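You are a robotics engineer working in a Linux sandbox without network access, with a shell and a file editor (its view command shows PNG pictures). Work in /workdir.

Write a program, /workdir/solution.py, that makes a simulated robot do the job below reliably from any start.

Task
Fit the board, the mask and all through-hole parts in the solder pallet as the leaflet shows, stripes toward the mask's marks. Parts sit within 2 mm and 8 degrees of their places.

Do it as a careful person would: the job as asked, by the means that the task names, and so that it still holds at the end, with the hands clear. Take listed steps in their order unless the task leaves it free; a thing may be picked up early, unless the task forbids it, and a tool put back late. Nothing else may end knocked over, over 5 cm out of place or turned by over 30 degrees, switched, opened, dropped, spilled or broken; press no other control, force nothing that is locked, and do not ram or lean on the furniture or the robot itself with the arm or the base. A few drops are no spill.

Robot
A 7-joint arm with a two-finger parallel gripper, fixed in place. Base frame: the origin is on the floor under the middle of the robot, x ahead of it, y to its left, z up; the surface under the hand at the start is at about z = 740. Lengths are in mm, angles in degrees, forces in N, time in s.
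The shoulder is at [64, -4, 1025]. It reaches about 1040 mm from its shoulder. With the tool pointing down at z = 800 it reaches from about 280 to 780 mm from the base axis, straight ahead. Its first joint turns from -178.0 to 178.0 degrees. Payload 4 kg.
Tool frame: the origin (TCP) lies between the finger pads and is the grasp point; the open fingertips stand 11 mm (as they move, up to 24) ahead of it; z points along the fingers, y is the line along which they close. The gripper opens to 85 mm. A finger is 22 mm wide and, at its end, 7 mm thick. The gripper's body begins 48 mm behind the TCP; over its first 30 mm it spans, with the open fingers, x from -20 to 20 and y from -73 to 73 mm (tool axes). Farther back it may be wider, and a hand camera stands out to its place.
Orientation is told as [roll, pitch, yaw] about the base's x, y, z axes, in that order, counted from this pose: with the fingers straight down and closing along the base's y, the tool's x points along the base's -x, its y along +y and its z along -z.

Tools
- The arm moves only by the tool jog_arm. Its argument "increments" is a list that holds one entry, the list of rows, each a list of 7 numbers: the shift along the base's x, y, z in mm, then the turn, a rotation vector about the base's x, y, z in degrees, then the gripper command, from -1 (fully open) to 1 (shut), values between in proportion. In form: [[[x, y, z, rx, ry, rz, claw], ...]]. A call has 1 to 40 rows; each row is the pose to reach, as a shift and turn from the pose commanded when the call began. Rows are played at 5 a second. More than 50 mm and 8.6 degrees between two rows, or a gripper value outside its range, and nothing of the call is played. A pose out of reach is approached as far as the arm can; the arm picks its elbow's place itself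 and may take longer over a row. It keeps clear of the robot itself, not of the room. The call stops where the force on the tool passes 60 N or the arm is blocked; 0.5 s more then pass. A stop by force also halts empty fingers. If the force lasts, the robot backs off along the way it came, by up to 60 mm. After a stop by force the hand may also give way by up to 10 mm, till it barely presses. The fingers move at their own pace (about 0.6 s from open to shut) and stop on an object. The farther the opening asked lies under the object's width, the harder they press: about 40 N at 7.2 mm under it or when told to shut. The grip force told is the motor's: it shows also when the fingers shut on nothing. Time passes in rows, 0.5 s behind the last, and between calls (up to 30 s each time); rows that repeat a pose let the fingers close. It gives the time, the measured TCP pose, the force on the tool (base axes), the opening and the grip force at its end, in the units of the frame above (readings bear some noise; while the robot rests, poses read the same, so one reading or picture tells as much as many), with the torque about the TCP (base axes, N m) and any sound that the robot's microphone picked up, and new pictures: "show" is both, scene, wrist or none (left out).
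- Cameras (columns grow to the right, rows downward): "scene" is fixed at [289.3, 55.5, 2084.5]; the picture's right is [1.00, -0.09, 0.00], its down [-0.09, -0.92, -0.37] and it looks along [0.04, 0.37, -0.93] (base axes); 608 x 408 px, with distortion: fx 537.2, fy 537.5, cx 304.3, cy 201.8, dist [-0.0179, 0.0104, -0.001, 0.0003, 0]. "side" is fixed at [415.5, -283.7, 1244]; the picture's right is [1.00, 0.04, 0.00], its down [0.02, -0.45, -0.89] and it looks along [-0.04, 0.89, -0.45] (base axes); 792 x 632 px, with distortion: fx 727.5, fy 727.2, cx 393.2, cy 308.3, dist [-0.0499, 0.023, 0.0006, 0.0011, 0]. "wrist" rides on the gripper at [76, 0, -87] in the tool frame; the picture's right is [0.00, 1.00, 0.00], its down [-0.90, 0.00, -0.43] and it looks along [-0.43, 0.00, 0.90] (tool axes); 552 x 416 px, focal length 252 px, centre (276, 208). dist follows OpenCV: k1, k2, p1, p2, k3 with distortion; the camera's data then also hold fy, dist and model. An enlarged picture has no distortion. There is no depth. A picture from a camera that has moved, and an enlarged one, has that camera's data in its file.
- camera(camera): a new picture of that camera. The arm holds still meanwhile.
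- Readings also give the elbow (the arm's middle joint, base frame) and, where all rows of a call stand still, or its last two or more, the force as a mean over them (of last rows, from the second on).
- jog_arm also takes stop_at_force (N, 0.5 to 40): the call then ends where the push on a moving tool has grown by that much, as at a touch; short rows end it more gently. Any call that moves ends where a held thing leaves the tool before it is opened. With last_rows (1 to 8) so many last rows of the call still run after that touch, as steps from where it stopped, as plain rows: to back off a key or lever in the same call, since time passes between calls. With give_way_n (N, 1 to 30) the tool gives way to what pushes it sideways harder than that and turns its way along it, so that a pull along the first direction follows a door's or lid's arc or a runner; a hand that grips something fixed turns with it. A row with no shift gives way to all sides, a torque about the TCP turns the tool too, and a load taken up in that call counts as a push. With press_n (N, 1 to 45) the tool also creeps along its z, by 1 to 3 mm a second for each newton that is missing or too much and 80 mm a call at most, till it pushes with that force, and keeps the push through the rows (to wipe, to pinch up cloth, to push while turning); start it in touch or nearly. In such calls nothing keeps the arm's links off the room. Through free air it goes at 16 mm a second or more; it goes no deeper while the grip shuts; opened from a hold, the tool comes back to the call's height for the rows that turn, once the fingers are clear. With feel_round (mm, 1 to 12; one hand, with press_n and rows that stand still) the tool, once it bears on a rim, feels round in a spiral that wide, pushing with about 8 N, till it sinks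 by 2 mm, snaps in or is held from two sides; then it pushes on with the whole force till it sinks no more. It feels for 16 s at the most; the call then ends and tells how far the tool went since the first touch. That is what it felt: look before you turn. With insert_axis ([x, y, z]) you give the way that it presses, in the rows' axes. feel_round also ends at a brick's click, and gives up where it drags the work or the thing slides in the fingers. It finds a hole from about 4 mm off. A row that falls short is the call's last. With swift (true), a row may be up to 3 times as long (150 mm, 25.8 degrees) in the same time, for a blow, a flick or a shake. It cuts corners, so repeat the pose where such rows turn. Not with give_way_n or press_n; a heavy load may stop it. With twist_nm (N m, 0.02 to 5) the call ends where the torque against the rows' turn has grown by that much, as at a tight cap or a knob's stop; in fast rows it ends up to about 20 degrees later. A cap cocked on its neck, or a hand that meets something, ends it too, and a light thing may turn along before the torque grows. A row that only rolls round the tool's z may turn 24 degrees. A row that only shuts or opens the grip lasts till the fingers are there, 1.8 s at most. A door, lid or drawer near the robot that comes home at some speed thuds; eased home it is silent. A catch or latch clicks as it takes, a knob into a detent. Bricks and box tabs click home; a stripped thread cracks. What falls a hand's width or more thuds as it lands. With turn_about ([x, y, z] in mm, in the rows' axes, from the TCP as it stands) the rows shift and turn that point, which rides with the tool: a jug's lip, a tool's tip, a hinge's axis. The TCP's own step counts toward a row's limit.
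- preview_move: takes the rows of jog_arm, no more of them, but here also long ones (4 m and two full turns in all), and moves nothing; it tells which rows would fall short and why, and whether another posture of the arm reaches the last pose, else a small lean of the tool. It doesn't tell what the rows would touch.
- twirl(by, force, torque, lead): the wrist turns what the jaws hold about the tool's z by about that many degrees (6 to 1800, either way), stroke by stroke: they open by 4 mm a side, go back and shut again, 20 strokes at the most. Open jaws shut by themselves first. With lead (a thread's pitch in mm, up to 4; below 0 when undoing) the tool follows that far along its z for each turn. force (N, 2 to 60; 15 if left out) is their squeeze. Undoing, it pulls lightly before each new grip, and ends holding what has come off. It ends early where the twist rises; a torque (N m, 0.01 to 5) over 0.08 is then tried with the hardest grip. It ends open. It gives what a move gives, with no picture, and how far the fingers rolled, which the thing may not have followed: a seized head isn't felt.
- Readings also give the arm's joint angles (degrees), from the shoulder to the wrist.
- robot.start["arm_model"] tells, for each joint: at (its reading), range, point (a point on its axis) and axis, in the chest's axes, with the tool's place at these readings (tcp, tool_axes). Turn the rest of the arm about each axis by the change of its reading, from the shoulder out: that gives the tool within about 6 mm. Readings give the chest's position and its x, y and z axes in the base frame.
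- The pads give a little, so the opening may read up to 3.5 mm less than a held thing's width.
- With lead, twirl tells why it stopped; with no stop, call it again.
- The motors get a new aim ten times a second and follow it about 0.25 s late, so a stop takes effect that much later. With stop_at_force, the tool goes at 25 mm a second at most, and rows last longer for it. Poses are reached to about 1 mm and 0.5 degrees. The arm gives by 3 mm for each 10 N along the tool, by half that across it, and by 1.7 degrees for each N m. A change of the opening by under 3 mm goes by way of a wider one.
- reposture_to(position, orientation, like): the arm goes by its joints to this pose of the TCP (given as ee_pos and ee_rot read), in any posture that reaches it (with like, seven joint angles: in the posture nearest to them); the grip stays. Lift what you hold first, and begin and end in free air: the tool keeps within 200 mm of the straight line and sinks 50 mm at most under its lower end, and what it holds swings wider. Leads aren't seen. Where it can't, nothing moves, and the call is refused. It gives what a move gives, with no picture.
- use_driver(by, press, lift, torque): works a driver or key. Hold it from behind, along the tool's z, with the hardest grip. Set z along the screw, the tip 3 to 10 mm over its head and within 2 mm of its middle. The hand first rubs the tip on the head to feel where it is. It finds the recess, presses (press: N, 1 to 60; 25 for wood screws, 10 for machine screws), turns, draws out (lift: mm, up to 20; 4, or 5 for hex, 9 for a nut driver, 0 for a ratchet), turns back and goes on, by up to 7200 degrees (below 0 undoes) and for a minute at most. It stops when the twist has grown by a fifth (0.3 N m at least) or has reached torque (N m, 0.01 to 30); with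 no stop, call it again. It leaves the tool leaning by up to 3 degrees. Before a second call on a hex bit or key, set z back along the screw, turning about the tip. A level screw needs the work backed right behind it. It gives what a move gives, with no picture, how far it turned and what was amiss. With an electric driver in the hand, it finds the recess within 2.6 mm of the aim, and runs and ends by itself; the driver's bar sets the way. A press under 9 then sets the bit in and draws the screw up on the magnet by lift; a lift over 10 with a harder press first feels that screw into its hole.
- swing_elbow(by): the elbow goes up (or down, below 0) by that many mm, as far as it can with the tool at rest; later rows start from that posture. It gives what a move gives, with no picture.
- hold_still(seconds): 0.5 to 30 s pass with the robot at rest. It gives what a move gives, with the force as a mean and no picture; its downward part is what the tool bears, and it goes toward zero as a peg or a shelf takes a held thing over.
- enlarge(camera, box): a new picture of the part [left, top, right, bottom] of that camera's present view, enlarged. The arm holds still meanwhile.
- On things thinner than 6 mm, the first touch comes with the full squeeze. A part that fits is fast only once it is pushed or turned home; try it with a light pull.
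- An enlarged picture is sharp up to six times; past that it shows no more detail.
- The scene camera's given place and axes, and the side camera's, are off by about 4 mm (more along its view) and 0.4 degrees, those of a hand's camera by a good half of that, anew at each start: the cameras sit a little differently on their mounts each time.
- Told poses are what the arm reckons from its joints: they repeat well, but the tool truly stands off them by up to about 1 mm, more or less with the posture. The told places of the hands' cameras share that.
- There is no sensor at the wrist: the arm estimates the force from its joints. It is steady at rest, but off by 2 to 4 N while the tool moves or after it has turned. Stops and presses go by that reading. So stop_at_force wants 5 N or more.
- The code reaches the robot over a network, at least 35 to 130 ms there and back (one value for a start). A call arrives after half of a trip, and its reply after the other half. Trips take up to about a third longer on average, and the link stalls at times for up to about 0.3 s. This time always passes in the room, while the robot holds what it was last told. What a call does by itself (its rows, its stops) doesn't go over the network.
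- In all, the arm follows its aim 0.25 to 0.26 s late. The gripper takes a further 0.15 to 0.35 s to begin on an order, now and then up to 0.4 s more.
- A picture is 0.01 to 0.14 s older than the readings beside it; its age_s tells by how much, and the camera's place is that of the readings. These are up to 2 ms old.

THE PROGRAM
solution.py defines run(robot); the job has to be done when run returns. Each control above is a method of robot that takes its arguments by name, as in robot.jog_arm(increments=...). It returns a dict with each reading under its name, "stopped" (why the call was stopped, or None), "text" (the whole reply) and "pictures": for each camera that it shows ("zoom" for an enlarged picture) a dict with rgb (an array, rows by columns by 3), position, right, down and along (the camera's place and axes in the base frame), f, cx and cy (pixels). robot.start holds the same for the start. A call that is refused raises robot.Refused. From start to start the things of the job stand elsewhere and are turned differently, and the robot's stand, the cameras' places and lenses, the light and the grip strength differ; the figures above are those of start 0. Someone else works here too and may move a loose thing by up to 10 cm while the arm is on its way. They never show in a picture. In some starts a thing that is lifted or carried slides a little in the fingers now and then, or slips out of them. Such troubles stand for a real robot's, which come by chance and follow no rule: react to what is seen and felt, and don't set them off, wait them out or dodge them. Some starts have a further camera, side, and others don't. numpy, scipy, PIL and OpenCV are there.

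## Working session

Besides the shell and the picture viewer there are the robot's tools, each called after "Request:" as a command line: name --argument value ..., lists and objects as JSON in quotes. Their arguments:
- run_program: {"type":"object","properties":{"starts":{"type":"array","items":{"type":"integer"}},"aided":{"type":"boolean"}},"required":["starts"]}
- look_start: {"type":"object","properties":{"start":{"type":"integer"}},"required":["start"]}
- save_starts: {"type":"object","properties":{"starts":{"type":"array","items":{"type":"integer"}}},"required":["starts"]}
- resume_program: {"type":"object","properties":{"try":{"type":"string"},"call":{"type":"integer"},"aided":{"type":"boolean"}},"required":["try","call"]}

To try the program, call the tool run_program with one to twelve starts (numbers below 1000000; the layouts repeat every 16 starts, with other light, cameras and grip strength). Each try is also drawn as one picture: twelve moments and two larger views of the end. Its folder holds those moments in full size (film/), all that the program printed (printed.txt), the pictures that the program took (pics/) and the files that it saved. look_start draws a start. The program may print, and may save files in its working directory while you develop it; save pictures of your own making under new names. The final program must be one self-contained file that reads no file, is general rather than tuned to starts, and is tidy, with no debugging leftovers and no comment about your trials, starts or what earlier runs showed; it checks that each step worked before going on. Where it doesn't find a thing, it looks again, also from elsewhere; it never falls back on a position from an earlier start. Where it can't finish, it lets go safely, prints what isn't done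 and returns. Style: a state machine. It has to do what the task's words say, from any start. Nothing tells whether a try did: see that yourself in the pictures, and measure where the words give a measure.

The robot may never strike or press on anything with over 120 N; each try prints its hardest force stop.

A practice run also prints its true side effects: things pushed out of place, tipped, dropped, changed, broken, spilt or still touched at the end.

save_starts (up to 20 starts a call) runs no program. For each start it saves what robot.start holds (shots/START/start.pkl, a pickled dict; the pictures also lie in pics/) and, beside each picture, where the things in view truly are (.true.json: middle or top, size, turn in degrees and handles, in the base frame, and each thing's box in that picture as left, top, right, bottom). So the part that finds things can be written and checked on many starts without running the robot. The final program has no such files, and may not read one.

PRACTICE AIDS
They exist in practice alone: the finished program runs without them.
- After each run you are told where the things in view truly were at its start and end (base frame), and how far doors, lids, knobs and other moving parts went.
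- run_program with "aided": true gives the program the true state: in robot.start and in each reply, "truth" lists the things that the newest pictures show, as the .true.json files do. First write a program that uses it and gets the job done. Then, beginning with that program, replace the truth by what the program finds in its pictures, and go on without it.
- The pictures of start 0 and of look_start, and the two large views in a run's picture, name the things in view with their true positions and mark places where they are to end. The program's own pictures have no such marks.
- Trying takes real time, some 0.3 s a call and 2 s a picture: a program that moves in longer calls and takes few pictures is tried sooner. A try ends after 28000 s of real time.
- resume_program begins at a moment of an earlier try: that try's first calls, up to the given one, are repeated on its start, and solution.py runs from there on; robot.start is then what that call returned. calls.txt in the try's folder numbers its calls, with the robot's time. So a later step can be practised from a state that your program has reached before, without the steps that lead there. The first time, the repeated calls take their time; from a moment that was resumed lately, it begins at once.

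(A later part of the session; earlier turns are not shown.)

```bash
cd /workdir && cat src/c_vision.py src/d_arm.py
```

```text
# ---------------------------------------------------------------- pictures


def toned(rgb):
    """Colours on a scale where brightness and colour cast come down to an offset."""
    return np.log(np.asarray(rgb, np.float32) + 30)


def vivid(tones):
    """Tones in which the hue counts for more than the brightness."""
    return tones - 0.65 * tones.mean(-1, keepdims=True)


def camera_pose(picture):
    m = np.eye(4)
    axes = np.array([picture[k] for k in ("right", "down", "along")], float).T
    m[:3, :3] = Rotation.from_matrix(axes).as_matrix()
    m[:3, 3] = picture["position"]
    return m


def lookup(image, pixels):
    flat = pixels.reshape(-1, 2).astype(np.float32)
    grid = np.pad(flat, ((0, -len(flat) % 512), (0, 0))).reshape(-1, 512, 2)
    values = cv2.remap(image, grid, None, cv2.INTER_LINEAR, borderMode=cv2.BORDER_REPLICATE)
    return values.reshape(grid.size // 2, -1)[:len(flat)].reshape(pixels.shape[:-1] + (-1,))


class View:
    """A picture with its camera's pose and the things, as (shape, pose), that may hide others."""

    def __init__(self, picture, camera, screens=()):
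        self.camera, self.screens = camera, list(screens)
        self.eye = camera[:3, 3]
        self.focal = np.array([picture["f"], picture.get("fy", picture["f"])], float)
        self.centre = np.array([picture["cx"], picture["cy"]]) - 0.5
        smooth = cv2.GaussianBlur(np.asarray(picture["rgb"], np.float32), (0, 0), 0.8)
        self.tone = toned(smooth)
        self.limits = np.array(self.tone.shape[1::-1])
        self.slopes = [cv2.Scharr(smooth, -1, *order, scale=1 / 32) for order in ((1, 0), (0, 1))]
        self.faint = max(0.6, 2.5 * float(np.median(norm(self.slopes[0][::3, ::3]))))

    def project(self, points):
        seen = (points - self.eye) @ self.camera[:3, :3]
        return self.centre + self.focal * seen[..., :2] / np.maximum(seen[..., 2:], 1)

    def scale(self, point):
        """Pixels per mm at this point."""
        return self.focal[0] / max((point - self.eye) @ self.camera[:3, 2], 20)

    def shows(self, points, others=()):
        pixels = self.project(points)
        shown = ((pixels > 2) & (pixels < self.limits - 3)).all(-1)
        for shape, at in [*self.screens, *others]:
            back = inverse(at)
            shown[shown] = ~shape.hides(apply(back, points[shown]), apply(back, self.eye), 0.4)
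        return shown

    def colours(self, points):
        return lookup(self.tone, self.project(points))

    def contour(self, shape, at, others=()):
        """The shape's visible edge points in its own frame, their picture normals and weights."""
        edges = shape.edges
        points, tangents, outward, (half, radius, crease) = edges[:, :3], edges[:, 3:6], edges[:, 6:9], edges[:, 9:].T
        eye = apply(inverse(at), self.eye)
        ray = unit(eye - points)
        side = np.cross(tangents, ray)
        angle = np.arccos(np.clip(dot(ray, outward) / np.maximum(norm(side), 1e-6), -1, 1))
        rim = abs(angle - np.pi / 2) < half
        weights = np.where(rim, 1, np.where(angle + half < np.radians(80), crease, 0)) * (norm(side) > 0.25)
        side = unit(side) * np.sign(dot(side, outward))[:, None]
        points = points + radius[:, None] * np.where(rim[:, None], side, outward)
        keep = np.flatnonzero(weights > 0)
        keep = keep[~shape.hides(points[keep], eye, -0.7)]
        keep = keep[self.shows(apply(at, points[keep]), others)]
        points, tangents = points[keep], tangents[keep]
        run = unit(self.project(apply(at, points + 0.1 * tangents)) - self.project(apply(at, points)))
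        return points, run[:, ::-1] * (-1, 1), weights[keep]

    def contrast(self, pixels, normals):
        """How fast the colour changes across and along edges that have these normals."""
        gx, gy = (lookup(slope, pixels) for slope in self.slopes)
        nx, ny = normals[..., :1].astype(np.float32), normals[..., 1:].astype(np.float32)
        return norm(gx * nx + gy * ny), norm(gy * nx - gx * ny)

    def nearest_edges(self, pixels, normals, reach):
        """The offset to the likeliest edge along each normal, and how well that edge shows."""
        steps = spread(max(reach, 1.5), 0.5)
        across, along = self.contrast(pixels[:, None] + steps[:, None] * normals[:, None], normals[:, None])
        before, here, after = across[:, :-2], across[:, 1:-1], across[:, 2:]
        peak = (here >= before) & (here > after) & (here > 2 * along[:, 1:-1]) & (here > self.faint)
        merit = peak * np.sqrt(here) * np.exp(-1.5 * (steps[1:-1] / steps[-1]) ** 2)
        rows, best = np.arange(len(pixels)), merit.argmax(1) + 1
        a, b, c = (across[rows, np.clip(best + k, 0, len(steps) - 1)] for k in (-2, 0, 2))
        fine = np.clip(0.5 * (a - c) / np.minimum(a - 2 * b + c, -1e-6), -0.5, 0.5)
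        return steps[best] + fine, (merit.max(1) > 0) * b / (b + 1.5 * self.faint)

    def surface(self, shape, at, others=()):
        """The colours seen at the shape's visible spots, and those expected there."""
        points, normals = shape.spots[:, :3], shape.spots[:, 3:6]
        eye = apply(inverse(at), self.eye)
        keep = np.flatnonzero(dot(unit(eye - points), normals) > 0.3)
        keep = keep[~shape.hides(points[keep], eye, -0.7)]
        keep = keep[self.shows(apply(at, points[keep]), others)]
        if not len(keep):
            return np.zeros((2, 0, 3))
        return self.colours(apply(at, points[keep])), toned(shape.spots[keep, 6:])


def match_plate(view, shape, around, half, yaws, pixel):
    """Searches a square of the bench for a flat thing; gives its pose and the match, up to 1."""
    template = vivid(toned(shape.top_view(pixel)))
    rows, columns = template.shape[:2]
    xs = spread(half + columns // 2 * pixel, pixel)
    ys = spread(half + rows // 2 * pixel, pixel)
    radius = np.hypot(xs[-1], ys[-1])
    span = spread(radius, pixel / 2)
    ground = lattice(span, span, [shape.size[2]]) + around
    plan = vivid(view.colours(ground)).reshape(len(span), len(span), 3)
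    coarse = ground.reshape(len(span), len(span), 3)[::4, ::4]
    shown = view.shows(coarse.reshape(-1, 3)).reshape(coarse.shape[:2])
    if not shown.any():
        return pose(around), 0
    shown = np.kron(shown, np.ones((4, 4), bool))[:len(span), :len(span)]
    plan[~shown] = plan[shown].mean(0)
    plan = cv2.GaussianBlur(plan, (0, 0), 0.8)
    cells = lattice(ys, xs, [0])[:, [1, 0, 2]]
    best = pose(around), -1
    for yaw in yaws:
        where = (apply(pose(turn=yaw * Z), cells)[:, 1::-1] - span[0]) / (pixel / 2)
        image = lookup(plan, where).reshape(len(ys), len(xs), 3)
        _, score, _, (u, v) = cv2.minMaxLoc(cv2.matchTemplate(image, template, cv2.TM_CCOEFF_NORMED))
        if score > best[1]:
            best = pose(around, yaw * Z) @ pose((xs[u + columns // 2], ys[v + rows // 2], 0)), score
    return best


def fit(views, shape, guess, freedom, reaches, others=(), axes=None, prior=None):
    """Draws a shape's edges onto those in the views; gives its pose and the share that matches.

    freedom holds the likely errors of the prior (the guess, if none is given): three shifts of
    the shape's middle and three turns, along the given axes or those of the base.
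    """
    axes = np.eye(3) if axes is None else axes[:3, :3]
    prior = guess if prior is None else prior
    stiffness = np.kron(np.eye(2), axes.T) / np.array(freedom, float)[:, None]
    stiffness = stiffness.T @ stiffness
    at, share = guess, 0
    for reach in reaches:
        middle = apply(at, shape.middle)
        jacobians, offsets, weights, expected = [], [], [], []
        for view in views:
            points, normals, weight = view.contour(shape, at, others)
            if len(points) < 8:
                continue
            points, scale = apply(at, points), view.scale(middle)
            pixels = view.project(points)
            offset, strength = view.nearest_edges(pixels, normals, reach * scale)
            pull = np.stack([dot(view.project(points + 0.01 * e) - pixels, normals) for e in (X, Y, Z)], 1) / 0.01
            jacobians.append(np.hstack([pull, np.radians(np.cross(points - middle, pull))]) / scale)
            offsets.append(offset / scale)
            weights.append(weight * strength)
            expected.append(weight)
        if not jacobians:
            return at, 0
        jacobian, offset, weight, expected = map(np.concatenate, (jacobians, offsets, weights, expected))
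        strain = np.r_[middle - apply(prior, shape.middle), turn_of(at @ inverse(prior))]
        step = np.zeros(6)
        for tolerance in np.array([1, 0.7, 0.5, 0.35, 0.3, 0.3]) * reach:
            trust = weight / (1 + ((offset - jacobian @ step) / tolerance) ** 2) ** 2 / 0.5 ** 2
            step = np.linalg.solve((jacobian.T * trust) @ jacobian + stiffness,
                                   (jacobian.T * trust) @ offset - stiffness @ strain)
        at = pose(step[:3]) @ turned(at, step[3:], middle)
        share = expected[(weight > 0) & (abs(offset - jacobian @ step) < 0.4)].sum() / expected.sum()
    return at, share


def best_poses(views, shape, poses, shifts, others, count):
    """Tries each pose at each shift and gives those whose edges show best."""
    ranked = []
    for at in poses:
        score, expected = np.zeros(len(shifts)), 10
        for view in views:
            points, normals, weights = view.contour(shape, at, others)
            some = slice(None, None, len(points) // 120 + 1)
            if len(points):
                pixels = view.project(apply(at, points[some]) + shifts[:, None])
                across, along = view.contrast(pixels, normals[some])
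                score += np.maximum(across - 1.5 * along, 0) / (across + 3 * view.faint) @ weights[some]
                expected += weights[some].sum()
        ranked.append((score.max() / expected, pose(shifts[score.argmax()]) @ at))
    return [at for _, at in sorted(ranked, key=lambda entry: -entry[0])[:count]]


def can_turned(view, shape, at, others=()):
    """A capacitor's pose, turned about its axis to the stripe on its rim and the cross on its lid."""
    top, angles = shape.size[2] * Z, np.arange(360)
    rim = apply(at, top + (shape.lid + 1) * heading(angles))
    shown = view.shows(rim, others)
    if shown.mean() < 0.7 or unit(view.eye - apply(at, top)) @ at[:3, 2] < 0.2:
        return None
    light = view.colours(rim)[:, 1]
    light = np.where(shown, light - np.median(light[shown]), 0)
    lit = (abs(wrapped(angles[:, None] - angles)) <= 32) @ np.minimum(light, 0.6 * light.max()) / 65
    if lit.max() < 0.12:
        return None
    turns = angles[lit.argmax()] - 180 + spread(15, 0.5)
    arms = heading(turns[:, None, None] + 90 * np.arange(4)[:, None]) * np.linspace(2, 0.65 * shape.lid, 8)[:, None]
    cross = view.colours(apply(at, top + arms)).mean((1, 2, 3))
    dark = np.maximum((cross.min() + cross.max()) / 2 - cross, 1e-6)
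    return at @ pose(turn=np.average(turns, weights=dark) * Z)


def stripe_turned(view, shape, at, others=()):
    """A part's pose, turned to where its stripe shows; None if the stripe doesn't show."""
    if shape.round:
        return can_turned(view, shape, at, others)
    if shape.stripe is None:
        return at
    points, colour = shape.stripe
    flipped = at @ pose(turn=180 * Z)
    shown = view.shows(apply(at, points), others) & view.shows(apply(flipped, points), others)
    if not shown.any() or unit(view.eye - apply(at, points[0])) @ at[:3, 2] < 0.2:
        return None
    seen = (view.colours(apply(at, points[shown])) - view.colours(apply(flipped, points[shown]))).mean(0)
    expected = toned(colour) - toned(shape.colour)
    match = seen @ expected / (expected @ expected)
    return at if match > 0.1 else flipped if match < -0.1 else None


def mount_error(sights, shape, guess):
    """The wrist camera's error on its mount, from fits, as (view, pose), of one level thing.

    Also gives the thing's pose and by how much the worst view disagrees.
    """
    marks = []
    for view, at in sights:
        points, normals, _ = view.contour(shape, at)
        marks.append((view, points[::4], normals[::4], view.project(apply(at, points[::4]))))

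    def unpacked(x):
        return pose(x[:3], x[3:6]), guess @ pose(x[6:9], x[9] * Z), x[10:].reshape(-1, 3)

    def errors(x):
        error, at, play = unpacked(x)
        out = [x[:6] / (3, 3, 6, 0.4, 0.4, 0.4), x[8:9], play.ravel() / 0.3]
        for (view, points, normals, pixels), shift in zip(marks, play):
            seen = view.camera @ inverse(view.camera @ error) @ pose(shift) @ at
            out.append(dot(view.project(apply(seen, points)) - pixels, normals))
        return np.concatenate(out)

    error, at, play = unpacked(least_squares(errors, np.zeros(10 + 3 * len(marks)), method="lm").x)
    return error, at, norm(play).max()


# ---------------------------------------------------------------- the arm

SHOULDER, WRIST = np.array([60.0, 0, 1025]), 310.0
BENCH_HEIGHT = 740.0
CLEAR = BENCH_HEIGHT + 56


class Slipped(Exception):
    """The held thing has left the fingers."""


class Blocked(Exception):
    """The arm did not get where it was sent."""


def wrist_from_shoulder(tool):
    return tool[:3, 3] - WRIST * tool[:3, 2] - SHOULDER


def stretch(tool):
    return norm(wrist_from_shoulder(tool))


def wrist_turn(tool):
    """Roughly the last joint's angle; it is 0 with the camera on the side away from the robot."""
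    return wrapped(yaw_of(tool @ DOWN) - bearing(wrist_from_shoulder(tool)) + 180)


def tool_pose(place, twist, lean):
    return pose(place, lean) @ pose(turn=twist * Z) @ DOWN


def twist_and_lean(tool):
    twist = yaw_of(tool @ DOWN)
    return twist, turn_of(tool @ DOWN @ pose(turn=-twist * Z))


class Arm:
    """Moves the tool to poses in the base frame, works the fingers and takes pictures."""

    def __init__(self, robot):
        self.robot = robot
        self.read(robot.start)
        self.aim, self.free_moves = self.tool, 1
        self.opening = OPEN
        self.load = None
        self.lens = robot.start["pictures"]["wrist"]
        self.mount = inverse(self.tool) @ camera_pose(self.lens)
        self.mount_error = np.eye(4)

    def read(self, reply):
        turn = Rotation.from_euler("xyz", reply["ee_rot"], degrees=True).as_rotvec(degrees=True)
        self.tool = pose(reply["ee_pos"], turn) @ DOWN
        self.width, self.force = reply["width"], np.array(reply["force"], float)
        self.last_joint = reply["joint angles"][6]

    def play(self, poses, guard=None):
        """Sends the tool through the poses; tells whether that went without a stop."""
        options = {"stop_at_force": guard} if guard else {}
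        claw = np.clip(1 - 2 * self.opening / OPEN, -1, 1)
        for first in range(0, len(poses), 22):
            batch = poses[first:first + 22]
            rows = [np.r_[(p - self.aim)[:3, 3], turn_of(p @ inverse(self.aim)), claw].tolist() for p in batch]
            reply = self.robot.jog_arm(increments=[rows], **options)
            self.read(reply)
            self.aim = batch[-1]
            distance, angle = apart(self.aim, self.tool)
            stopped = reply["stopped"] or distance > 7 or angle > 3
            if stopped:
                self.aim, self.free_moves = self.tool, 0
            if self.load is not None and self.width < 4:
                raise Slipped
            if stopped:
                return False
        return True

    def settle(self):
        """Draws the reckoned aim toward the reading; the two agree on average in free air."""
        self.free_moves = min(self.free_moves + 1, 5)
        self.aim = between(self.aim, self.tool, 1 / self.free_moves)

    def slide(self, target, step=20, guard=None):
        """Goes straight to the pose; tells whether that went without a stop."""
        distance, angle = apart(self.aim, target)
        n = int(max(distance / step, angle / 6)) + 1
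        return self.play([between(self.aim, target, min(i / n, 1)) for i in range(1, n + 3)], guard)

    def lower(self, target, step=5, guard=14):
        """Goes straight to the pose until something resists; tells whether it got there."""
        idle = self.force
        for _ in range(3):
            if self.slide(target, step, guard):
                return True
            if norm(self.force - idle) > guard / 2:
                break
        return False

    def cleared(self, tool):
        """The pose, raised as far as hand and load need to pass over everything on the bench."""
        points = hand_skin(20) if self.load is None else np.vstack([hand_skin(20), self.load])
        return raised(tool, max(0, CLEAR - apply(tool, points)[:, 2].min()))

    def travel(self, target):
        """Goes up, across and down to the pose, the way round that the last joint allows."""
        start, end = self.cleared(self.aim), self.cleared(target)
        (twist, lean), (last_twist, last_lean) = twist_and_lean(start), twist_and_lean(end)
        sweep = wrapped(bearing(wrist_from_shoulder(end)) - bearing(wrist_from_shoulder(start)))
        turn = wrist_turn(end) - self.last_joint + sweep
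        turn += wrapped(last_twist - twist - turn)
        step = 45 if self.load is None else 30
        n = int(1.5 * max(apart(start, end)[0] / step, np.hypot(turn, norm(last_lean - lean)) / 7.5)) + 1
        poses = self.plumb(self.aim, start)
        for part in np.arange(1, n + 1) / n:
            part = part * part * (3 - 2 * part)
            place = (start + part * (end - start))[:3, 3]
            poses.append(self.cleared(tool_pose(place, twist + part * turn, lean + part * (last_lean - lean))))
        if not self.play(poses + self.plumb(end, target) + [target] * 3):
            raise Blocked
        self.settle()

    @staticmethod
    def plumb(a, b):
        n = int(np.ceil(apart(a, b)[0] / 15))
        return [between(a, b, (i + 1) / n) for i in range(n)]

    def withdraw(self):
        """Lifts the empty hand over everything; the fingers then open wide with the next move."""
        if apart(self.cleared(self.aim), self.aim)[0] > 3:
            self.slide(self.cleared(self.aim), 8)
        self.opening = OPEN

    def park(self, direction):
        """Draws the hand back from the bench; its camera then looks over the bench."""
        self.travel(tool_pose(470 * heading(direction) + (BENCH_HEIGHT + 260) * Z, direction - 50, (0, 0, 0)))

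    def set_fingers(self, opening):
        self.opening, self.load = opening, None
        self.play([self.aim] * 4)

    def vantage(self, point, distance, swing=0, lean=20):
        """A pose from which the wrist camera sees the point; it leans further as the reach asks."""
        out = bearing(point - SHOULDER)
        sight = apply(self.mount, distance * unit(np.array([0, -0.26, 1])))
        for angle in range(lean, 75, 5):
            tool = tool_pose(point, out - 180 + swing, angle * heading(out - 90)) @ pose(-sight)
            if stretch(self.cleared(tool)) < 695:
                break
        return self.cleared(tool)

    def look(self, point=None, zoom=3):
        """The wrist camera's view, enlarged around the point if one is given."""
        if point is None:
            picture = self.robot.camera(camera="wrist")["pictures"]["wrist"]
        else:
            seen = apply(inverse(self.tool @ self.mount), point)
            size = np.array(self.lens["rgb"].shape[1::-1])
            half = size / zoom / 2
            middle = (self.lens["cx"], self.lens["cy"]) + self.lens["f"] * seen[:2] / seen[2]
            middle = np.clip(middle, half, size - half)
            box = np.r_[middle - half, middle + half].round().astype(int).tolist()
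            picture = self.robot.enlarge(camera="wrist", box=box)["pictures"]["zoom"]
        hand = hand_shape(round(self.width + 1))
        return View(picture, camera_pose(picture) @ self.mount_error, [(hand, self.tool)])

    def overview(self):
        rows, columns = self.robot.start["pictures"]["scene"]["rgb"].shape[:2]
        picture = self.robot.enlarge(camera="scene", box=[0, 0, columns, rows])["pictures"]["zoom"]
        return View(picture, camera_pose(picture))
```

```bash
cd /workdir && cat src/e_grips.py src/f_bench.py
```

```text
# ---------------------------------------------------------------- choosing a grip

LET_GO, ROOM = 4, 2.4


@dataclass
class Grip:
    """The tool's pose in a thing's frame, the width held and the opening to come in with."""
    tool: np.ndarray
    width: int
    opening: int


def clearance(points, obstacles):
    """The smallest gap between these points and the bench or an obstacle, given as (shape, pose)."""
    gap = points[:, 2].min() - BENCH_HEIGHT
    points = points[points[:, 2] < CLEAR + 15]
    for shape, at in obstacles:
        near = points[norm(points - apply(at, shape.middle)) < norm(shape.size) / 2 + 10]
        if len(near):
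            gap = min(gap, shape.distance(apply(inverse(at), near)).min())
    return gap


def hand_clearance(tool, openings, obstacles):
    return min(clearance(apply(tool, hand_skin(opening)), obstacles) for opening in openings)


def letting_go(tool, width, obstacles):
    """The gap left when the fingers open, and the pose for that: a little toward the freer side."""
    options = []
    for side in (0, -1, 1):
        shifted = tool @ pose(side * Y)
        options.append((min(hand_clearance(shifted, [width + LET_GO], obstacles), ROOM), shifted))
        if options[0][0] > 1:
            break
    return max(options, key=lambda option: round(option[0], 1))


def awkwardness(tool):
    """A cost for leaning, twisting and stretching the arm; endless where the pose won't do."""
    lean, turn, span = tilt_of(tool @ DOWN), abs(wrist_turn(tool)), max(stretch(tool), stretch(raised(tool, 55)))
    if lean > 68 or turn > 140 or not 390 < span < 722:
        return np.inf
    return (lean / 120) ** 2 + lean / 1000 + (turn / 500) ** 2 + (max(span - 670, 0) / 100) ** 2


def possible_grips(shape, at, goal, sunk):
    """Grips, as (merit, tool pose, width), that suit the arm at both of the thing's poses."""
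    middle, half, is_round = shape.handle
    core = lattice(*[np.linspace(-0.95, 0.95, n) for n in (7, 7, 21)]) * half * (Z if is_round else 1)
    places = lattice(spread(8, 4), [0], spread(14, 1))
    first = bearing(at[2]) + 90 if is_round and 5 < tilt_of(at) < 175 else 0
    found = []
    for closing in first + np.array(shape.closings):
        across = heading(closing)
        if max(abs(across @ at[2, :3]), abs(across @ goal[2, :3])) > 0.5:
            continue
        width = round(2 * (half[0] if is_round else abs(across @ half)))
        for pitch in range(-180, 180, 5):
            frame = pose(middle, (closing - 90) * Z) @ pose(turn=pitch * Y) @ DOWN
            back = pose(-fingertip(width) * Z)
            if (at @ frame)[2, 2] > -0.3:
                continue
            cost = awkwardness(at @ frame @ back) + awkwardness(goal @ frame @ back)
            if cost == np.inf:
                continue
            inside = core @ frame[:3, :3] - places[:, None]
            held = ((abs(inside[..., 0]) < 10.5) & (inside[..., 2] < -0.5)).mean(1)
            merit = -0.12 / np.clip(held, 0.01, 0.65) - cost - abs(places[:, 0]) / 150
            tips = apply(frame, places[:, None] + (11 * X, -11 * X))
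            usable = held > 0.15
            for m, floor in ((at, 0), (goal, sunk)):
                usable &= apply(m, tips)[..., 2].min(1) > apply(m, shape.edges[:, :3])[:, 2].min() + floor + 1.2
            found += [(merit[i], frame @ pose(places[i]) @ back, width) for i in np.flatnonzero(usable)]
    return sorted(found, key=lambda entry: -entry[0])


def choose_grip(shape, at, goal, sunk, obstacles):
    """The best grip to take a thing to its goal, where it lies sunk by so much; None if none will do."""
    best, best_merit = None, -np.inf
    for merit, tool, width in possible_grips(shape, at, goal, sunk):
        if merit <= best_merit:
            break
        gap = letting_go(goal @ tool, width, obstacles)[0]
        if gap < -0.6 or shape.distance(apply(tool, hand_skin(width + LET_GO))).min() < 1.4:
            continue
        for play in (6, 4, 3, 2):
            room = min(hand_clearance(at @ tool, [width, width + 2 * play], obstacles), ROOM)
            total = merit - 0.12 * (2 * ROOM - room - gap) - 0.005 * (6 - play) ** 2
            if room > 0.5 and total > best_merit:
                best, best_merit = Grip(tool, width, width + 2 * play), total
            if room == ROOM:
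                break
    return best


# ---------------------------------------------------------------- where the things are

FLAT, LOOSE = (3, 3, 0.1, 0.03, 0.03, 3), (3, 3, 3, 2, 2, 3)
COARSE, FINE = (5, 3, 2, 1.3, 0.9, 0.7), (1.8, 1.2, 0.8, 0.6)
MATCH = 0.5


@dataclass(eq=False)
class Thing:
    """seat is its place in the pallet's frame, slot that in the tray's, at its last known pose."""
    name: str
    shape: Shape
    seat: np.ndarray = None
    slot: np.ndarray = None
    at: np.ndarray = None
    fitted: bool = False
    in_tray: bool = False

    @property
    def middle(self):
        return apply(self.at, self.shape.middle)

    @property
    def is_part(self):
        return self.slot is not None


def farthest_shift(shape, a, b):
    corners = shape.middle + lattice(*[(-0.5, 0.5)] * 3) * shape.size
    return norm(apply(a, corners) - apply(b, corners)).max()


class Bench:
    """Finds the things and keeps track of them."""

    def __init__(self, arm):
        self.arm = arm
        floor = PALLET_TOP + BOARD_TOP
        self.pallet = Thing("pallet", PLATES["pallet"], np.eye(4), fitted=True)
        self.board = Thing("board", PLATES["board"], pose(PALLET_TOP * Z))
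        self.mask = Thing("mask", PLATES["mask"], pose(floor * Z))
        self.tray = Thing("tray", PLATES["tray"])
        self.parts = [Thing(kind, PARTS[kind], pose((*window, floor)), pose((*slot, TRAY_TOP)), in_tray=True)
                      for kind, slot, window in LEAFLET]
        self.plates = [self.pallet, self.board, self.mask, self.tray]
        self.things = self.plates + self.parts

    def besides(self, *left_out):
        return [(t.shape, t.at) for t in self.things if t.at is not None and t not in left_out]

    def note(self, plate, at):
        """Takes a plate's new pose, and with it that of all that sits with it."""
        move = np.eye(4) if plate.at is None else at @ inverse(plate.at)
        for thing in self.things:
            if plate.fitted and thing.fitted and thing is not plate:
                thing.at = move @ thing.at
            if plate is self.tray and thing.in_tray:
                thing.at = at @ thing.slot
        plate.at = at

    def spot(self, plate, view):
        around = np.r_[self.centre_of(view), BENCH_HEIGHT]
        at, score = match_plate(view, plate.shape, around, 650, range(0, 360, 8), 8)
        return at if score > 0.55 else None

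    @staticmethod
    def centre_of(view):
        along = view.camera[:3, 2]
        return (view.eye + along * (BENCH_HEIGHT - view.eye[2]) / along[2])[:2]

    def sightings(self, plate):
        """Rough poses of a plate: the last one known, then those seen with the arm in other places."""
        if plate.at is not None:
            yield plate.at
        for direction in (None, 15, 80, 50):
            if direction is not None:
                self.arm.park(direction)
            for look in (self.arm.overview, self.arm.look):
                at = self.spot(plate, look())
                if at is not None:
                    yield at

    def view_of(self, at, distance=235):
        swing = wrapped(yaw_of(at) + 90 - bearing(at[:3, 3] - SHOULDER), 180)
        self.arm.travel(self.arm.vantage(at[:3, 3], distance, swing))
        return self.arm.look()

    def recognise(self, plate, view, rough, flips=(0, 180), left_out=None):
        """A plate's pose within a hand's width of a rough one, or None."""
        others = self.besides(plate, left_out)
        options = []
        for flip in flips:
            at, score = match_plate(view, plate.shape, rough[:3, 3], 130, yaw_of(rough) + flip + spread(45, 5), 4)
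            at, score = match_plate(view, plate.shape, at[:3, 3], 10, yaw_of(at) + spread(4, 1), 2)
            shifts = lattice(spread(9, 1.5), spread(9, 1.5), spread(15, 2.5)) @ (X, Y, unit(view.eye - at[:3, 3]))
            poses = [at @ pose(turn=yaw * Z) for yaw in spread(3, 0.75)]
            at = best_poses([view], plate.shape, poses, shifts, others, 1)[0]
            at, share = fit([view], plate.shape, at, LOOSE, COARSE[2:], others)
            striped = stripe_turned(view, plate.shape, at, others)
            if striped is None or striped is at:
                options.append((share + score, share, at))
        _, share, at = max(options, key=lambda option: option[0], default=(0, 0, None))
        return at if share > MATCH else None

    def locate_plate(self, plate):
        for rough in self.sightings(plate):
            for _ in range(3):
                view = self.view_of(rough)
                at = self.recognise(plate, view, rough)
                if at is None:
                    break
                if apart(at, rough)[0] < 30:
                    self.note(plate, self.steadied(plate, view, at))
                    return True
                rough = levelled(at, rough[2, 3])
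        return False

    def steadied(self, plate, view, at):
        """The pose fitted again as a level one, unless the plate clearly lies aslant."""
        if tilt_of(at) > 1.5:
            return at
        return fit([view], plate.shape, levelled(at), (3, 3, 3, 0.01, 0.01, 3), FINE, self.besides(plate))[0]

    def calibrate(self):
        """Measures how the wrist camera sits, by looking at the pallet from all round."""
        arm, pallet, sights = self.arm, self.pallet, []
        for swing, lean in ((0, 0), (110, 0), (45, 35), (-45, 35), (-110, 0)):
            arm.travel(arm.vantage(pallet.middle, 235, swing, lean))
            view = arm.look()
            at = self.recognise(pallet, view, pallet.at, (0,))
            if at is None or apart(at, pallet.at)[0] > 20:
                return False
            sights.append((view, at))
        error, at, misfit = mount_error(sights, pallet.shape, levelled(pallet.at, BENCH_HEIGHT))
        if misfit > 1.2:
            return False
        arm.mount_error = arm.mount_error @ error
        self.note(pallet, at)
        return True

    def track_pallet(self, view, held=None):
        """Takes the pallet's pose anew from a view; tells whether it was seen."""
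        guide = self.mask if self.mask.fitted else self.pallet
        others = self.besides(guide, held)
        at, share = fit([view], guide.shape, guide.at, FLAT, COARSE[1:], others)
        if share < MATCH:
            at = self.recognise(guide, view, guide.at, (0,), held)
            if at is None:
                return False
            at, share = fit([view], guide.shape, levelled(at, guide.at[2, 3]), FLAT, FINE, others)
        self.note(guide, levelled(at))
        return share > MATCH

    def confirm(self, thing):
        """Takes the pose of a resting thing anew from where the arm is; tells whether it is still there."""
        shape, others = thing.shape, self.besides(thing)
        view = self.arm.look(thing.middle if thing.is_part else None)
        at, share = fit([view], shape, thing.at, (3, 3, 0.1, 0.1, 0.1, 4), COARSE[1:], others)
        if share < MATCH:
            return False
        striped = stripe_turned(view, shape, at, others)
        thing.at = at if striped is None else striped
        return True

    def in_hand(self, thing, wide, expected):
        """The pose of the held thing, which may have slid between the pads; None if it doesn't show."""
        shape, tool = thing.shape, self.arm.tool
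        pivot = apply(expected, shape.handle[0])
        close = self.arm.look(pivot) if thing.is_part else wide
        angles = spread(40, 4) if thing.is_part else spread(15, 1)
        poses = [turned(expected, angle * tool[:3, 1], pivot) for angle in angles]
        shifts = lattice(spread(9, 0.9), [0], spread(11, 0.9)) @ tool[:3, :3].T
        fits = [fit([close], shape, start, (3, 1, 3, 0.5, 5, 0.5), FINE, axes=tool)
                for start in [expected] + best_poses([wide], shape, poses, shifts, (), 3)]
        at, share = max(fits, key=lambda result: result[1])
        unslid, unslid_share = fit([close], shape, expected, (0.1, 1, 0.1, 0.3, 0.3, 0.5), FINE, axes=tool)
        if unslid_share > share - 0.06:
            at, share = unslid, unslid_share
        if share < MATCH:
            return None
        striped = stripe_turned(close, shape, at)
        return at if striped is None else striped

    def sits(self, part, views):
        """Whether the views show a part down in its window with its stripe the right way."""
        seat, others = self.mask.at @ inverse(self.mask.seat) @ part.seat, self.besides(part)
        fits = [fit(views, part.shape, raised(seat, lift), (0.1, 0.1, 3, 0.5, 0.5, 3), FINE, others)
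                for lift in (0, PIN)]
        at, share = max(fits, key=lambda result: result[1])
        striped = [m for m in (stripe_turned(view, part.shape, at, others) for view in views) if m is not None]
        if share < MATCH or not striped:
            return False
        distance, angle = apart(striped[0], seat)
        return distance < 2 and angle < 8
```

```bash
cd /workdir && cat src/g_job.py src/z_dev.py build.sh dev.py sh.py lg.sh
```

```text
# ---------------------------------------------------------------- the state machine

ATTEMPTS = 8


class Job:
    """Each state is a method that does one step, checks it and returns the next state."""

    def __init__(self, robot):
        self.robot = robot
        self.arm = Arm(robot)
        self.bench = Bench(self.arm)
        self.steps = [self.bench.board, self.bench.mask, *self.bench.parts]
        self.attempts = dict.fromkeys([None, *self.steps], 0)
        self.thing = self.grip = self.held = None

    def run(self):
        state = self.survey
        while state:
            try:
                state = state()
            except Slipped:
                state = self.after_slip
            except (Blocked, self.robot.Refused):
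                state = self.give_up

    def may_try(self):
        self.attempts[self.thing] += 1
        return self.attempts[self.thing] <= ATTEMPTS

    def goal(self):
        return self.bench.pallet.at @ self.thing.seat

    def hold(self, at):
        self.held = inverse(self.arm.tool) @ at
        self.arm.load = apply(self.held, self.thing.shape.skin(8))

    def tool_for(self, at):
        return at @ inverse(self.held)

    def survey(self):
        view = self.arm.overview()
        for plate in self.bench.plates:
            at = self.bench.spot(plate, view)
            if at is not None:
                self.bench.note(plate, at)
        return self.calibrate

    def calibrate(self):
        bench = self.bench
        if not self.may_try() or not bench.locate_plate(bench.pallet):
            return self.give_up
        if not bench.calibrate():
            return self.calibrate
        return self.choose if bench.locate_plate(bench.tray) else self.give_up

    def choose(self):
        self.thing = next((t for t in self.steps if not t.fitted and self.attempts[t] < ATTEMPTS), None)
        if self.thing is None:
            return self.inspect
        if self.thing.is_part and not (self.bench.mask.fitted and self.bench.board.fitted):
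            return self.give_up
        return self.approach if self.thing.in_tray else self.locate

    def locate(self):
        if self.thing.is_part:
            return self.search
        self.arm.withdraw()
        return self.approach if self.bench.locate_plate(self.thing) else self.search

    def search(self):
        self.attempts[self.thing] = ATTEMPTS
        return self.choose

    def approach(self):
        arm, bench, thing = self.arm, self.bench, self.thing
        if not self.may_try():
            return self.choose
        self.grip = choose_grip(thing.shape, thing.at, self.goal(), MASK_TOP * thing.is_part, bench.besides(thing))
        if self.grip is None:
            return self.locate
        arm.opening = self.grip.opening
        arm.travel(arm.cleared(thing.at @ self.grip.tool))
        return self.grasp if bench.confirm(thing) else self.locate

    def grasp(self):
        arm, thing, grip = self.arm, self.thing, self.grip
        if not arm.lower(thing.at @ grip.tool) or not self.bench.confirm(thing):
            return self.locate
        distance, angle = apart(arm.tool, thing.at @ grip.tool)
        if distance > 1.5 or angle > 2:
            arm.lower(thing.at @ grip.tool)
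        at = thing.at
        arm.set_fingers(0)
        if abs(arm.width - grip.width) > 4:
            arm.set_fingers(grip.opening)
            return self.locate
        self.hold(at)
        thing.in_tray = False
        return self.carry

    def carry(self):
        arm, goal = self.arm, self.goal()
        if not self.thing.is_part:
            goal = pose(-65 * unit(self.tool_for(goal)[:3, 0] * (1, 1, 0))) @ goal
        arm.slide(raised(arm.aim, 8), 4)
        arm.travel(arm.cleared(self.tool_for(goal)))
        return self.align

    def align(self):
        arm, bench, thing = self.arm, self.bench, self.thing
        view = arm.look()
        at = bench.in_hand(thing, view, arm.tool @ self.held)
        if at is None:
            return self.give_up
        self.hold(at)
        view.screens.append((thing.shape, at))
        aimed = self.goal()
        if not bench.track_pallet(view, thing):
            return self.give_up
        return self.carry if apart(aimed, self.goal())[0] > 8 else self.insert

    def height_left(self):
        return (self.arm.tool @ self.held)[2, 3] - self.goal()[2, 3]

    def insert(self):
        arm, seated = self.arm, self.tool_for(self.goal())
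        arm.travel(arm.cleared(seated))
        if arm.lower(raised(seated, 15)):
            arm.lower(raised(seated, -2), 2, 18)
        if self.height_left() < 1.8:
            return self.release
        return self.carry if self.may_try() else self.give_up

    def release(self):
        arm, thing = self.arm, self.thing
        width = round(arm.width)
        thing.at = self.goal()
        _, tool = letting_go(arm.tool, width, self.bench.besides(thing))
        arm.slide(arm.tool)
        arm.opening, arm.load = width + LET_GO, None
        arm.play([arm.aim] * 2 + [tool] * 2)
        arm.slide(arm.cleared(raised(tool, 20)), 8)
        return self.verify

    def verify(self):
        arm, bench, thing = self.arm, self.bench, self.thing
        if thing.is_part:
            view = arm.look()
            thing.fitted = bench.track_pallet(view) and bench.sits(thing, [view])
        else:
            arm.opening = OPEN
            view = bench.view_of(bench.pallet.at)
            if bench.track_pallet(view):
                at, share = fit([view], thing.shape, self.goal(), LOOSE, COARSE, bench.besides(thing))
                thing.fitted = share > MATCH and farthest_shift(thing.shape, at, self.goal()) < 2.2
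        thing.at = self.goal()
        return self.choose

    def after_slip(self):
        self.thing.at = levelled(self.arm.tool @ self.held, BENCH_HEIGHT)
        self.arm.load = None
        self.arm.travel(self.arm.cleared(raised(self.arm.aim, 20)))
        return self.locate

    def inspect(self):
        self.arm.opening = OPEN
        self.bench.view_of(self.bench.pallet.at)
        return self.give_up

    def give_up(self):
        undone = [thing.name for thing in self.steps if not thing.fitted]
        print("Not fitted: " + ", ".join(undone) if undone else "All is fitted.")


def run(robot):
    Job(robot).run()


# ---- development wrapper (not part of the final program)
import pickle as _pk, time as _tm, traceback as _tb
np.set_printoptions(suppress=True, precision=2, linewidth=200)
_G = dict(n=0, t=0, log=None, rec=[], job=None, fits=[])
def _S(m): return 'None' if m is None else f'{m[:3,3]} {Rotation.from_matrix(m[:3,:3]).as_euler("xyz",degrees=True)}'
def _log(*a): print(f"{_G['n']:3d}", *a, file=_G['log'], flush=True)
def _name(shape): return next((k for k, v in {**PARTS, **PLATES}.items() if v is shape), '?')
def _fmt(r):
    if isinstance(r, np.ndarray) and r.shape == (4, 4): return _S(r)
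    if isinstance(r, (tuple, list)): return '(' + ', '.join(_fmt(x) for x in r[:4]) + ')'
    if isinstance(r, float): return f'{r:.2f}'
    if isinstance(r, Grip): return f'Grip {_S(r.tool @ DOWN)} {r.width} {r.opening}'
    if isinstance(r, Shape): return _name(r)
    if isinstance(r, Thing): return r.name
    if callable(r): return r.__name__
    return str(r)[:80]
class _Robot:
    def __init__(s, r): s._r = r; s.start = r.start; s.Refused = r.Refused; s._keep('start', {}, r.start)
    def _keep(s, k, kw, r):
        d = dict(r); d['pictures'] = {c: {a: b for a, b in p.items() if a != 'rgb'} for c, p in (r.get('pictures') or {}).items()}; _G['rec'].append((k, kw, d))
    def __getattr__(s, k):
        def f(**kw):
            _G['n'] += 1
            try: r = getattr(s._r, k)(**kw)
            except s.Refused as e:
                _G['rec'].append((k, kw, str(e))); _log('  REFUSED', k, e); print('REFUSED', _G['n'], e); raise
            s._keep(k, kw, r)
            if 'ee_pos' in r:
                _G['t'] = r['t']; rows = kw.get('increments', [[[0]*7]])[0]
                _log('     ', k[:3], len(rows), np.round(rows[-1], 1), kw.get('stop_at_force', ''), '->', r['ee_pos'], r['ee_rot'], 'F', r['force'], 'w', r['width'], 'j7', round(r['joint angles'][6]), 't', r['t'], r['stopped'] or '', r.get('sound') or '')
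                extra = {a: b for a, b in r.items() if a not in s.start and not a.startswith(('joints allow', 'mean force'))}
                if r['stopped'] or extra: _log('  !!', r['stopped'], extra)
            return r
        return f
def _wrap(owner, name, indent='    '):
    g = owner if isinstance(owner, dict) else None
    f = g[name] if g else getattr(owner, name)
    def w(*a, **k):
        t0 = _tm.process_time(); r = f(*a, **k)
        extra = ''
        if name == 'fit': extra = 'd ' + _S(inverse(a[2]) @ r[0]); _G.get('keep') and _G['fits'].append((_G['n'], a[0], a[1], r[0], r[1], a[5] if len(a) > 5 else ()))
        if name == 'in_hand' and r is not None:
            T = a[0].arm.tool; c = a[1].shape.handle[0]; extra = f'slid {(apply(r, c) - apply(a[3], c)) @ T[:3, :3]} {turn_of(r @ inverse(a[3])) @ T[:3, :3]}'
        _log(indent, name, *[_fmt(x) for x in a if isinstance(x, (Shape, Thing))], '=', _fmt(r), extra, f'{_tm.process_time() - t0:.1f}s' if _tm.process_time() - t0 > .5 else '')
        return r
    w.__name__ = name
    if g: g[name] = w
    else: setattr(owner, name, w)
def _state(name):
    f = getattr(Job, name)
    def w(self):
        _G['job'] = self
        _log('==', name.upper(), self.thing and f'{self.steps.index(self.thing)} {self.thing.name}', 't', _G['t'])
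        _G.setdefault('trail', []).append((name, self.thing and self.steps.index(self.thing), _G['n']))
        if name in _HOOKS: _HOOKS[name](self)
        return f(self)
    w.__name__ = name
    setattr(Job, name, w)
def _pictures(job):
    arm = job.arm; arm.travel(arm.cleared(arm.aim)); arm.opening = OPEN
    for swing, lean, d in ((0, 20, 260), (80, 0, 200), (-80, 0, 200)):
        arm.travel(arm.vantage(job.thing.middle, d, swing, lean)); arm.look()
    arm.overview()
_HOOKS = {'search': _pictures} if not hasattr(Bench, 'locate_part') else {}
for _n in ('fit', 'match_plate', 'mount_error', 'choose_grip', 'stripe_turned'): _wrap(globals(), _n)
for _n in 'locate_plate calibrate track_pallet confirm in_hand sits locate_part identify'.split():
    if hasattr(Bench, _n): _wrap(Bench, _n, '  ')
_wrap(Job, 'height_left', '  ')
for _n in 'survey calibrate choose locate search approach grasp carry align insert coax release verify after_slip inspect give_up finish back_off set_down plan'.split():
    if hasattr(Job, _n): _state(_n)
_run = run
def run(robot, log='log.txt'):
    _G['log'] = open(log, 'w'); t0 = _tm.time()
    try: _run(_Robot(robot))
    except Exception:
        print(_tb.format_exc()[-900:]); _log(_tb.format_exc())
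    if log == 'log.txt': _pk.dump(_G['rec'], open('rec.pkl', 'wb'))
    by = {}
    for n, i, c in _G['trail']:
        if n != 'choose': by.setdefault(i, []).append(n)
    for i, v in by.items():
        if i is not None and ' '.join(x for x in v if x != 'plan').replace('locate approach', 'approach', int(i < 2)) != 'approach grasp carry align insert release verify': print(i, ' '.join(x[:5] for x in v)[:400])
    print('calls', _G['n'], 't', _G['t'], 'real', round(_tm.time() - t0), 'cpu', round(_tm.process_time()))
#!/bin/bash
cd /workdir
if [ "$1" = final ]; then cat src/[a-y]_*.py > solution.py; else cat src/[a-z]_*.py > solution.py; fi
python3 -c "import ast;ast.parse(open('solution.py').read())" && python3 -B -c "import solution" && wc -l solution.py
import glob,pickle,json,sys,time
exec(''.join(open(f).read() for f in sorted(glob.glob('/workdir/src/[a-y]_*.py'))))
np.set_printoptions(suppress=True,linewidth=200,precision=2)
def L(n,d='runs/004_start0'): return pickle.load(open(f'{d}/{n}.pkl','rb'))
HE0=pose([1.75,-1.24,3.61],[.35,.05,0])
def toolof(p): 
    m=np.eye(4); m[:3,:3]=Rotation.from_euler('xyz',p['ee_rot'],degrees=True).as_matrix(); m[:3,3]=p['ee_pos']; return m@DOWN
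def V(n,d='runs/004_start0',he=HE0):
    p=L(n,d); v=View(p,camera_pose(p)@he,[(hand_shape(p['width']),toolof(p))]); v.tool=toolof(p); return v
def draw(v,items,others=(),k=2,label=''):
    im=cv2.resize(np.clip(np.exp(v.tone)-30,0,255).astype(np.uint8)[:,:,::-1],None,fx=k,fy=k,interpolation=cv2.INTER_CUBIC)
    for shape,at in items:
        P,n,w=v.contour(shape,at,others)
        if not len(P): continue
        px=v.project(apply(at,P)); sc=v.scale(at[:3,3]); o,s=v.nearest_edges(px,n,.7*sc)
        for q,oo,ss in zip(px,o,s): cv2.circle(im,tuple((((q+.5)*k-.5)*8).astype(int).tolist()),9,(0,255,0) if ss>0 and abs(oo)<.4*sc else (0,0,255),-1,cv2.LINE_AA,3)
    cv2.putText(im,label,(3,14),0,.5,(255,0,255),1)
    return im
def sheet(ims,nc,out='v/a.png',w=None):
    h0,w0=ims[0].shape[:2]; w=w or w0; ims=[cv2.resize(i,(w,h0*w//w0),interpolation=cv2.INTER_AREA) for i in ims]
    while len(ims)%nc: ims.append(ims[0]*0)
    cv2.imwrite(out,np.vstack([np.hstack(ims[i:i+nc]) for i in range(0,len(ims),nc)]))
def S(m): return f'{m[:3,3]} {Rotation.from_matrix(m[:3,:3]).as_euler("xyz",degrees=True)}'

import os,re
from PIL import Image
class Run:
    def __init__(s,d):
        s.d=glob.glob(f'/workdir/runs/{d:03d}_*')[0] if isinstance(d,int) else d; s.rec=pickle.load(open(s.d+'/rec.pkl','rb')); s.log=open(s.d+'/log.txt').read().split('\n')
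        s.he=np.eye(4); files=sorted([f for f in glob.glob(s.d+'/pics/*.png') if not os.path.basename(f).startswith('000_')],key=lambda f:int(os.path.basename(f).split('_')[0])); calls=[n for n,(k,kw,r) in enumerate(s.rec) if n and not isinstance(r,str) and r['pictures']]; assert len(files)==len(calls),(len(files),len(calls)); s.files=dict(zip(calls,files))
        for l in s.log:
            if 'mount_error' in l: last=s.pose(l)
            if 'calibrate = True' in l: s.he=s.he@last
    @staticmethod
    def pose(l,k=0):
        g=re.findall(r'\[([^\]]*)\]',l); m=np.eye(4); m[:3,3]=[float(x) for x in g[2*k].split()]; m[:3,:3]=Rotation.from_euler('xyz',[float(x) for x in g[2*k+1].split()],degrees=True).as_matrix(); return m
    def reply(s,n):
        r=s.rec[n][2]
        if isinstance(r,str): return r
        r=dict(r); r['pictures']={c:dict(p,rgb=np.array(Image.open(s.files[n] if n else f'{s.d}/pics/000_{c}.png').convert('RGB'))) for c,p in r['pictures'].items()}; return r
    def view(s,n,he=None):
        p=next(iter(s.reply(n)['pictures'].values())); last=next(r for k,kw,r in s.rec[n::-1] if 'ee_pos' in r)
        if s.rec[n][1].get('camera')=='scene': return View(p,camera_pose(p))
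        v=View(p,camera_pose(p)@(s.he if he is None else he),[(hand_shape(round(last['width']+1)),toolof(last))]); v.tool=toolof(last); return v
    def fits(s,n):
        out=[]
        for l in s.log:
            m=re.match(r'\s*(\d+)\s+fit (.*?) = ',l)
            if m and int(m[1])==n: out.append(({**PARTS,**PLATES}[m[2]],s.pose(l)))
        return out
from dev import *
# sh.py ncols width run:n[:fitindex] ...
ims=[];R={}
for a in sys.argv[3:]:
    p=[int(x) for x in a.split(':')]; r=R.setdefault(p[0],None) or Run(p[0]); R[p[0]]=r
    im=draw(r.view(p[1]),[r.fits(p[1])[i] for i in p[2:]],label=a); ims.append(cv2.resize(im,(1104,832)))
sheet(ims,int(sys.argv[1]),w=int(sys.argv[2]))
#!/bin/bash
# lg.sh run from to [grep -v pattern]
awk -v a=$2 -v b=$3 '$1>=a && $1<=b' /workdir/runs/$(printf %03d $1)_*/log.txt | grep -Ev "${4:-match_plate|stripe_turned|  fit |CHOOSE}" | tr -s ' ' | cut -c1-230
```

```bash
cd /workdir && ./lg.sh 8 193 210 'match_plate|stripe_turned' && python3 sh.py 3 660 8:202 8:203:0 8:203:-1 8:203:1 8:203:2 8:203:3
```

```text
193 fit mask = ([357.32 651.25 752.1 ] [ 0. -0. -49.63], 0.67) d [ 0.33 -0.22 -0.04] [ 0. -0. -0.02] 
193 track_pallet = True 
193 fit ring choke = ([311.6 717.38 752.26] [ -0. -0. -48.76], 0.52) d [-0. 0. 0.17] [-0. -0. 0.87] 
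193 fit ring choke = ([311.58 717.36 757.97] [ -0.04 0. -49.11], 0.28) d [ 0. -0.02 2.07] [-0.04 0. 0.52] 
193 sits ring choke = True 
193 == CHOOSE 8 ring choke t 338.3
193 == APPROACH 9 film capacitor t 338.3
193 choose_grip film capacitor = Grip [ 0. -0.41 35.84] [ 0. 10. -90.] 26 38 
194 jog 20 [ 269.7 -428.2 -0.7 -5.1 8.6 -19.4 0.1] -> [579.0, 287.2, 822.3] [-0.2, 10.1, -159.1] F [-1.4, 1.6, -1.3] w 37.6 j7 -1 t 343.1 
195 fit film capacitor = ([579.78 286.4 749.86] [ -0.01 -0. -69.11], 0.88) d [ 1.39 0.04 -0.01] [-0.01 -0. -0.1 ] 
195 confirm film capacitor = True 
195 == GRASP 9 film capacitor t 343.1
196 jog 10 [ 0.5 -1.2 -36.3 -0. 0. -0.1 0.1] 14 -> [579.8, 286.2, 785.4] [-0.2, 10.1, -159.1] F [0.2, -1.3, 0.1] w 37.6 j7 0 t 345.8 
197 fit film capacitor = ([579.85 286.2 749.85] [ -0.01 -0. -68.76], 0.98) d [ 0.21 -0.01 -0.01] [-0. 0. 0.35] 
197 confirm film capacitor = True 
198 jog 4 [ 0. 0. 0. -0. 0. -0. 1.] -> [579.8, 286.3, 785.6] [-0.2, 10.1, -159.1] F [0.3, -1.2, 0.3] w 26.0 j7 0 t 347.7 
198 == CARRY 9 film capacitor t 347.7
199 jog 5 [ 0. 0. 8. -0. 0. -0. 1.] -> [579.4, 285.9, 793.5] [-0.2, 10.1, -159.1] F [0.3, 0.2, 1.3] w 26.0 j7 0 t 349.2 
200 jog 22 [-242.9 339.2 41.9 0.2 0.1 15.8 1. ] -> [335.6, 625.3, 834.7] [-0.2, 10.3, -143.5] F [1.3, -0.7, 1.8] w 26.0 j7 -28 t 354.2 
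201 jog 10 [-52.7 73.7 -0. 0.1 -0.1 3.4 1. ] -> [283.6, 699.3, 835.2] [-0.3, 10.2, -140.0] F [0.7, -0.5, 1.4] w 26.0 j7 -32 t 356.8 
201 == ALIGN 9 film capacitor t 356.8
203 fit film capacitor = ([283.55 699.43 799.71] [ 0.07 0.01 -49.69], 0.77) d [-0.19 -0.03 0.27] [-0.02 -0.08 -0.05] 
203 fit film capacitor = ([287.97 702.15 805.39] [ 37.07 -0.04 -49.85], 0.91) d [0.56 0.7 0.17] [ 0.98 -0.02 -0.03] 
203 fit film capacitor = ([287.52 702.89 805.71] [ 36.76 -0.06 -49.83], 0.74) d [-0.32 -0.98 -1.39] [ 4.67 -0.04 -0.01] 
203 fit film capacitor = ([287.99 702.16 805.4 ] [ 37.28 -0.05 -49.85], 0.91) d [ 0.55 -0. 0.13] [-2.81 -0. -0.01] 
203 fit film capacitor = ([283.53 699.4 799.48] [ 0.12 0.07 -49.69], 0.78) d [-0.17 -0.06 0.04] [ 0.03 -0.03 -0.04] 
203 in_hand film capacitor = [287.99 702.16 805.4 ] [ 37.28 -0.05 -49.85] slid [-0.52 0.55 -3.96] [-0.01 37.19 0.03] 
203 fit mask = ([357.43 651.32 752.01] [ 0.01 0.01 -49.63], 0.73) d [ 0.01 0.13 -0.09] [ 0.01 0.01 -0. ] 
203 track_pallet film capacitor = True 
203 == INSERT 9 film capacitor t 356.8
204 jog 11 [ 10.4 9.4 -8.8 -24. 28.5 0.2 1. ] -> [285.6, 699.5, 832.7] [-0.5, 1.7, -140.1] F [1.7, -1.3, 2.9] w 26.0 j7 -32 t 359.0 
204 !! None {'out of reach, approached as far as the arm can': 'row 3 (row 3: joint 4 at its end (1 is at the shoulder); short by 3.0 mm and 3.0 degrees)'}
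204 == GIVE_UP 9 film capacitor t 359.0
```

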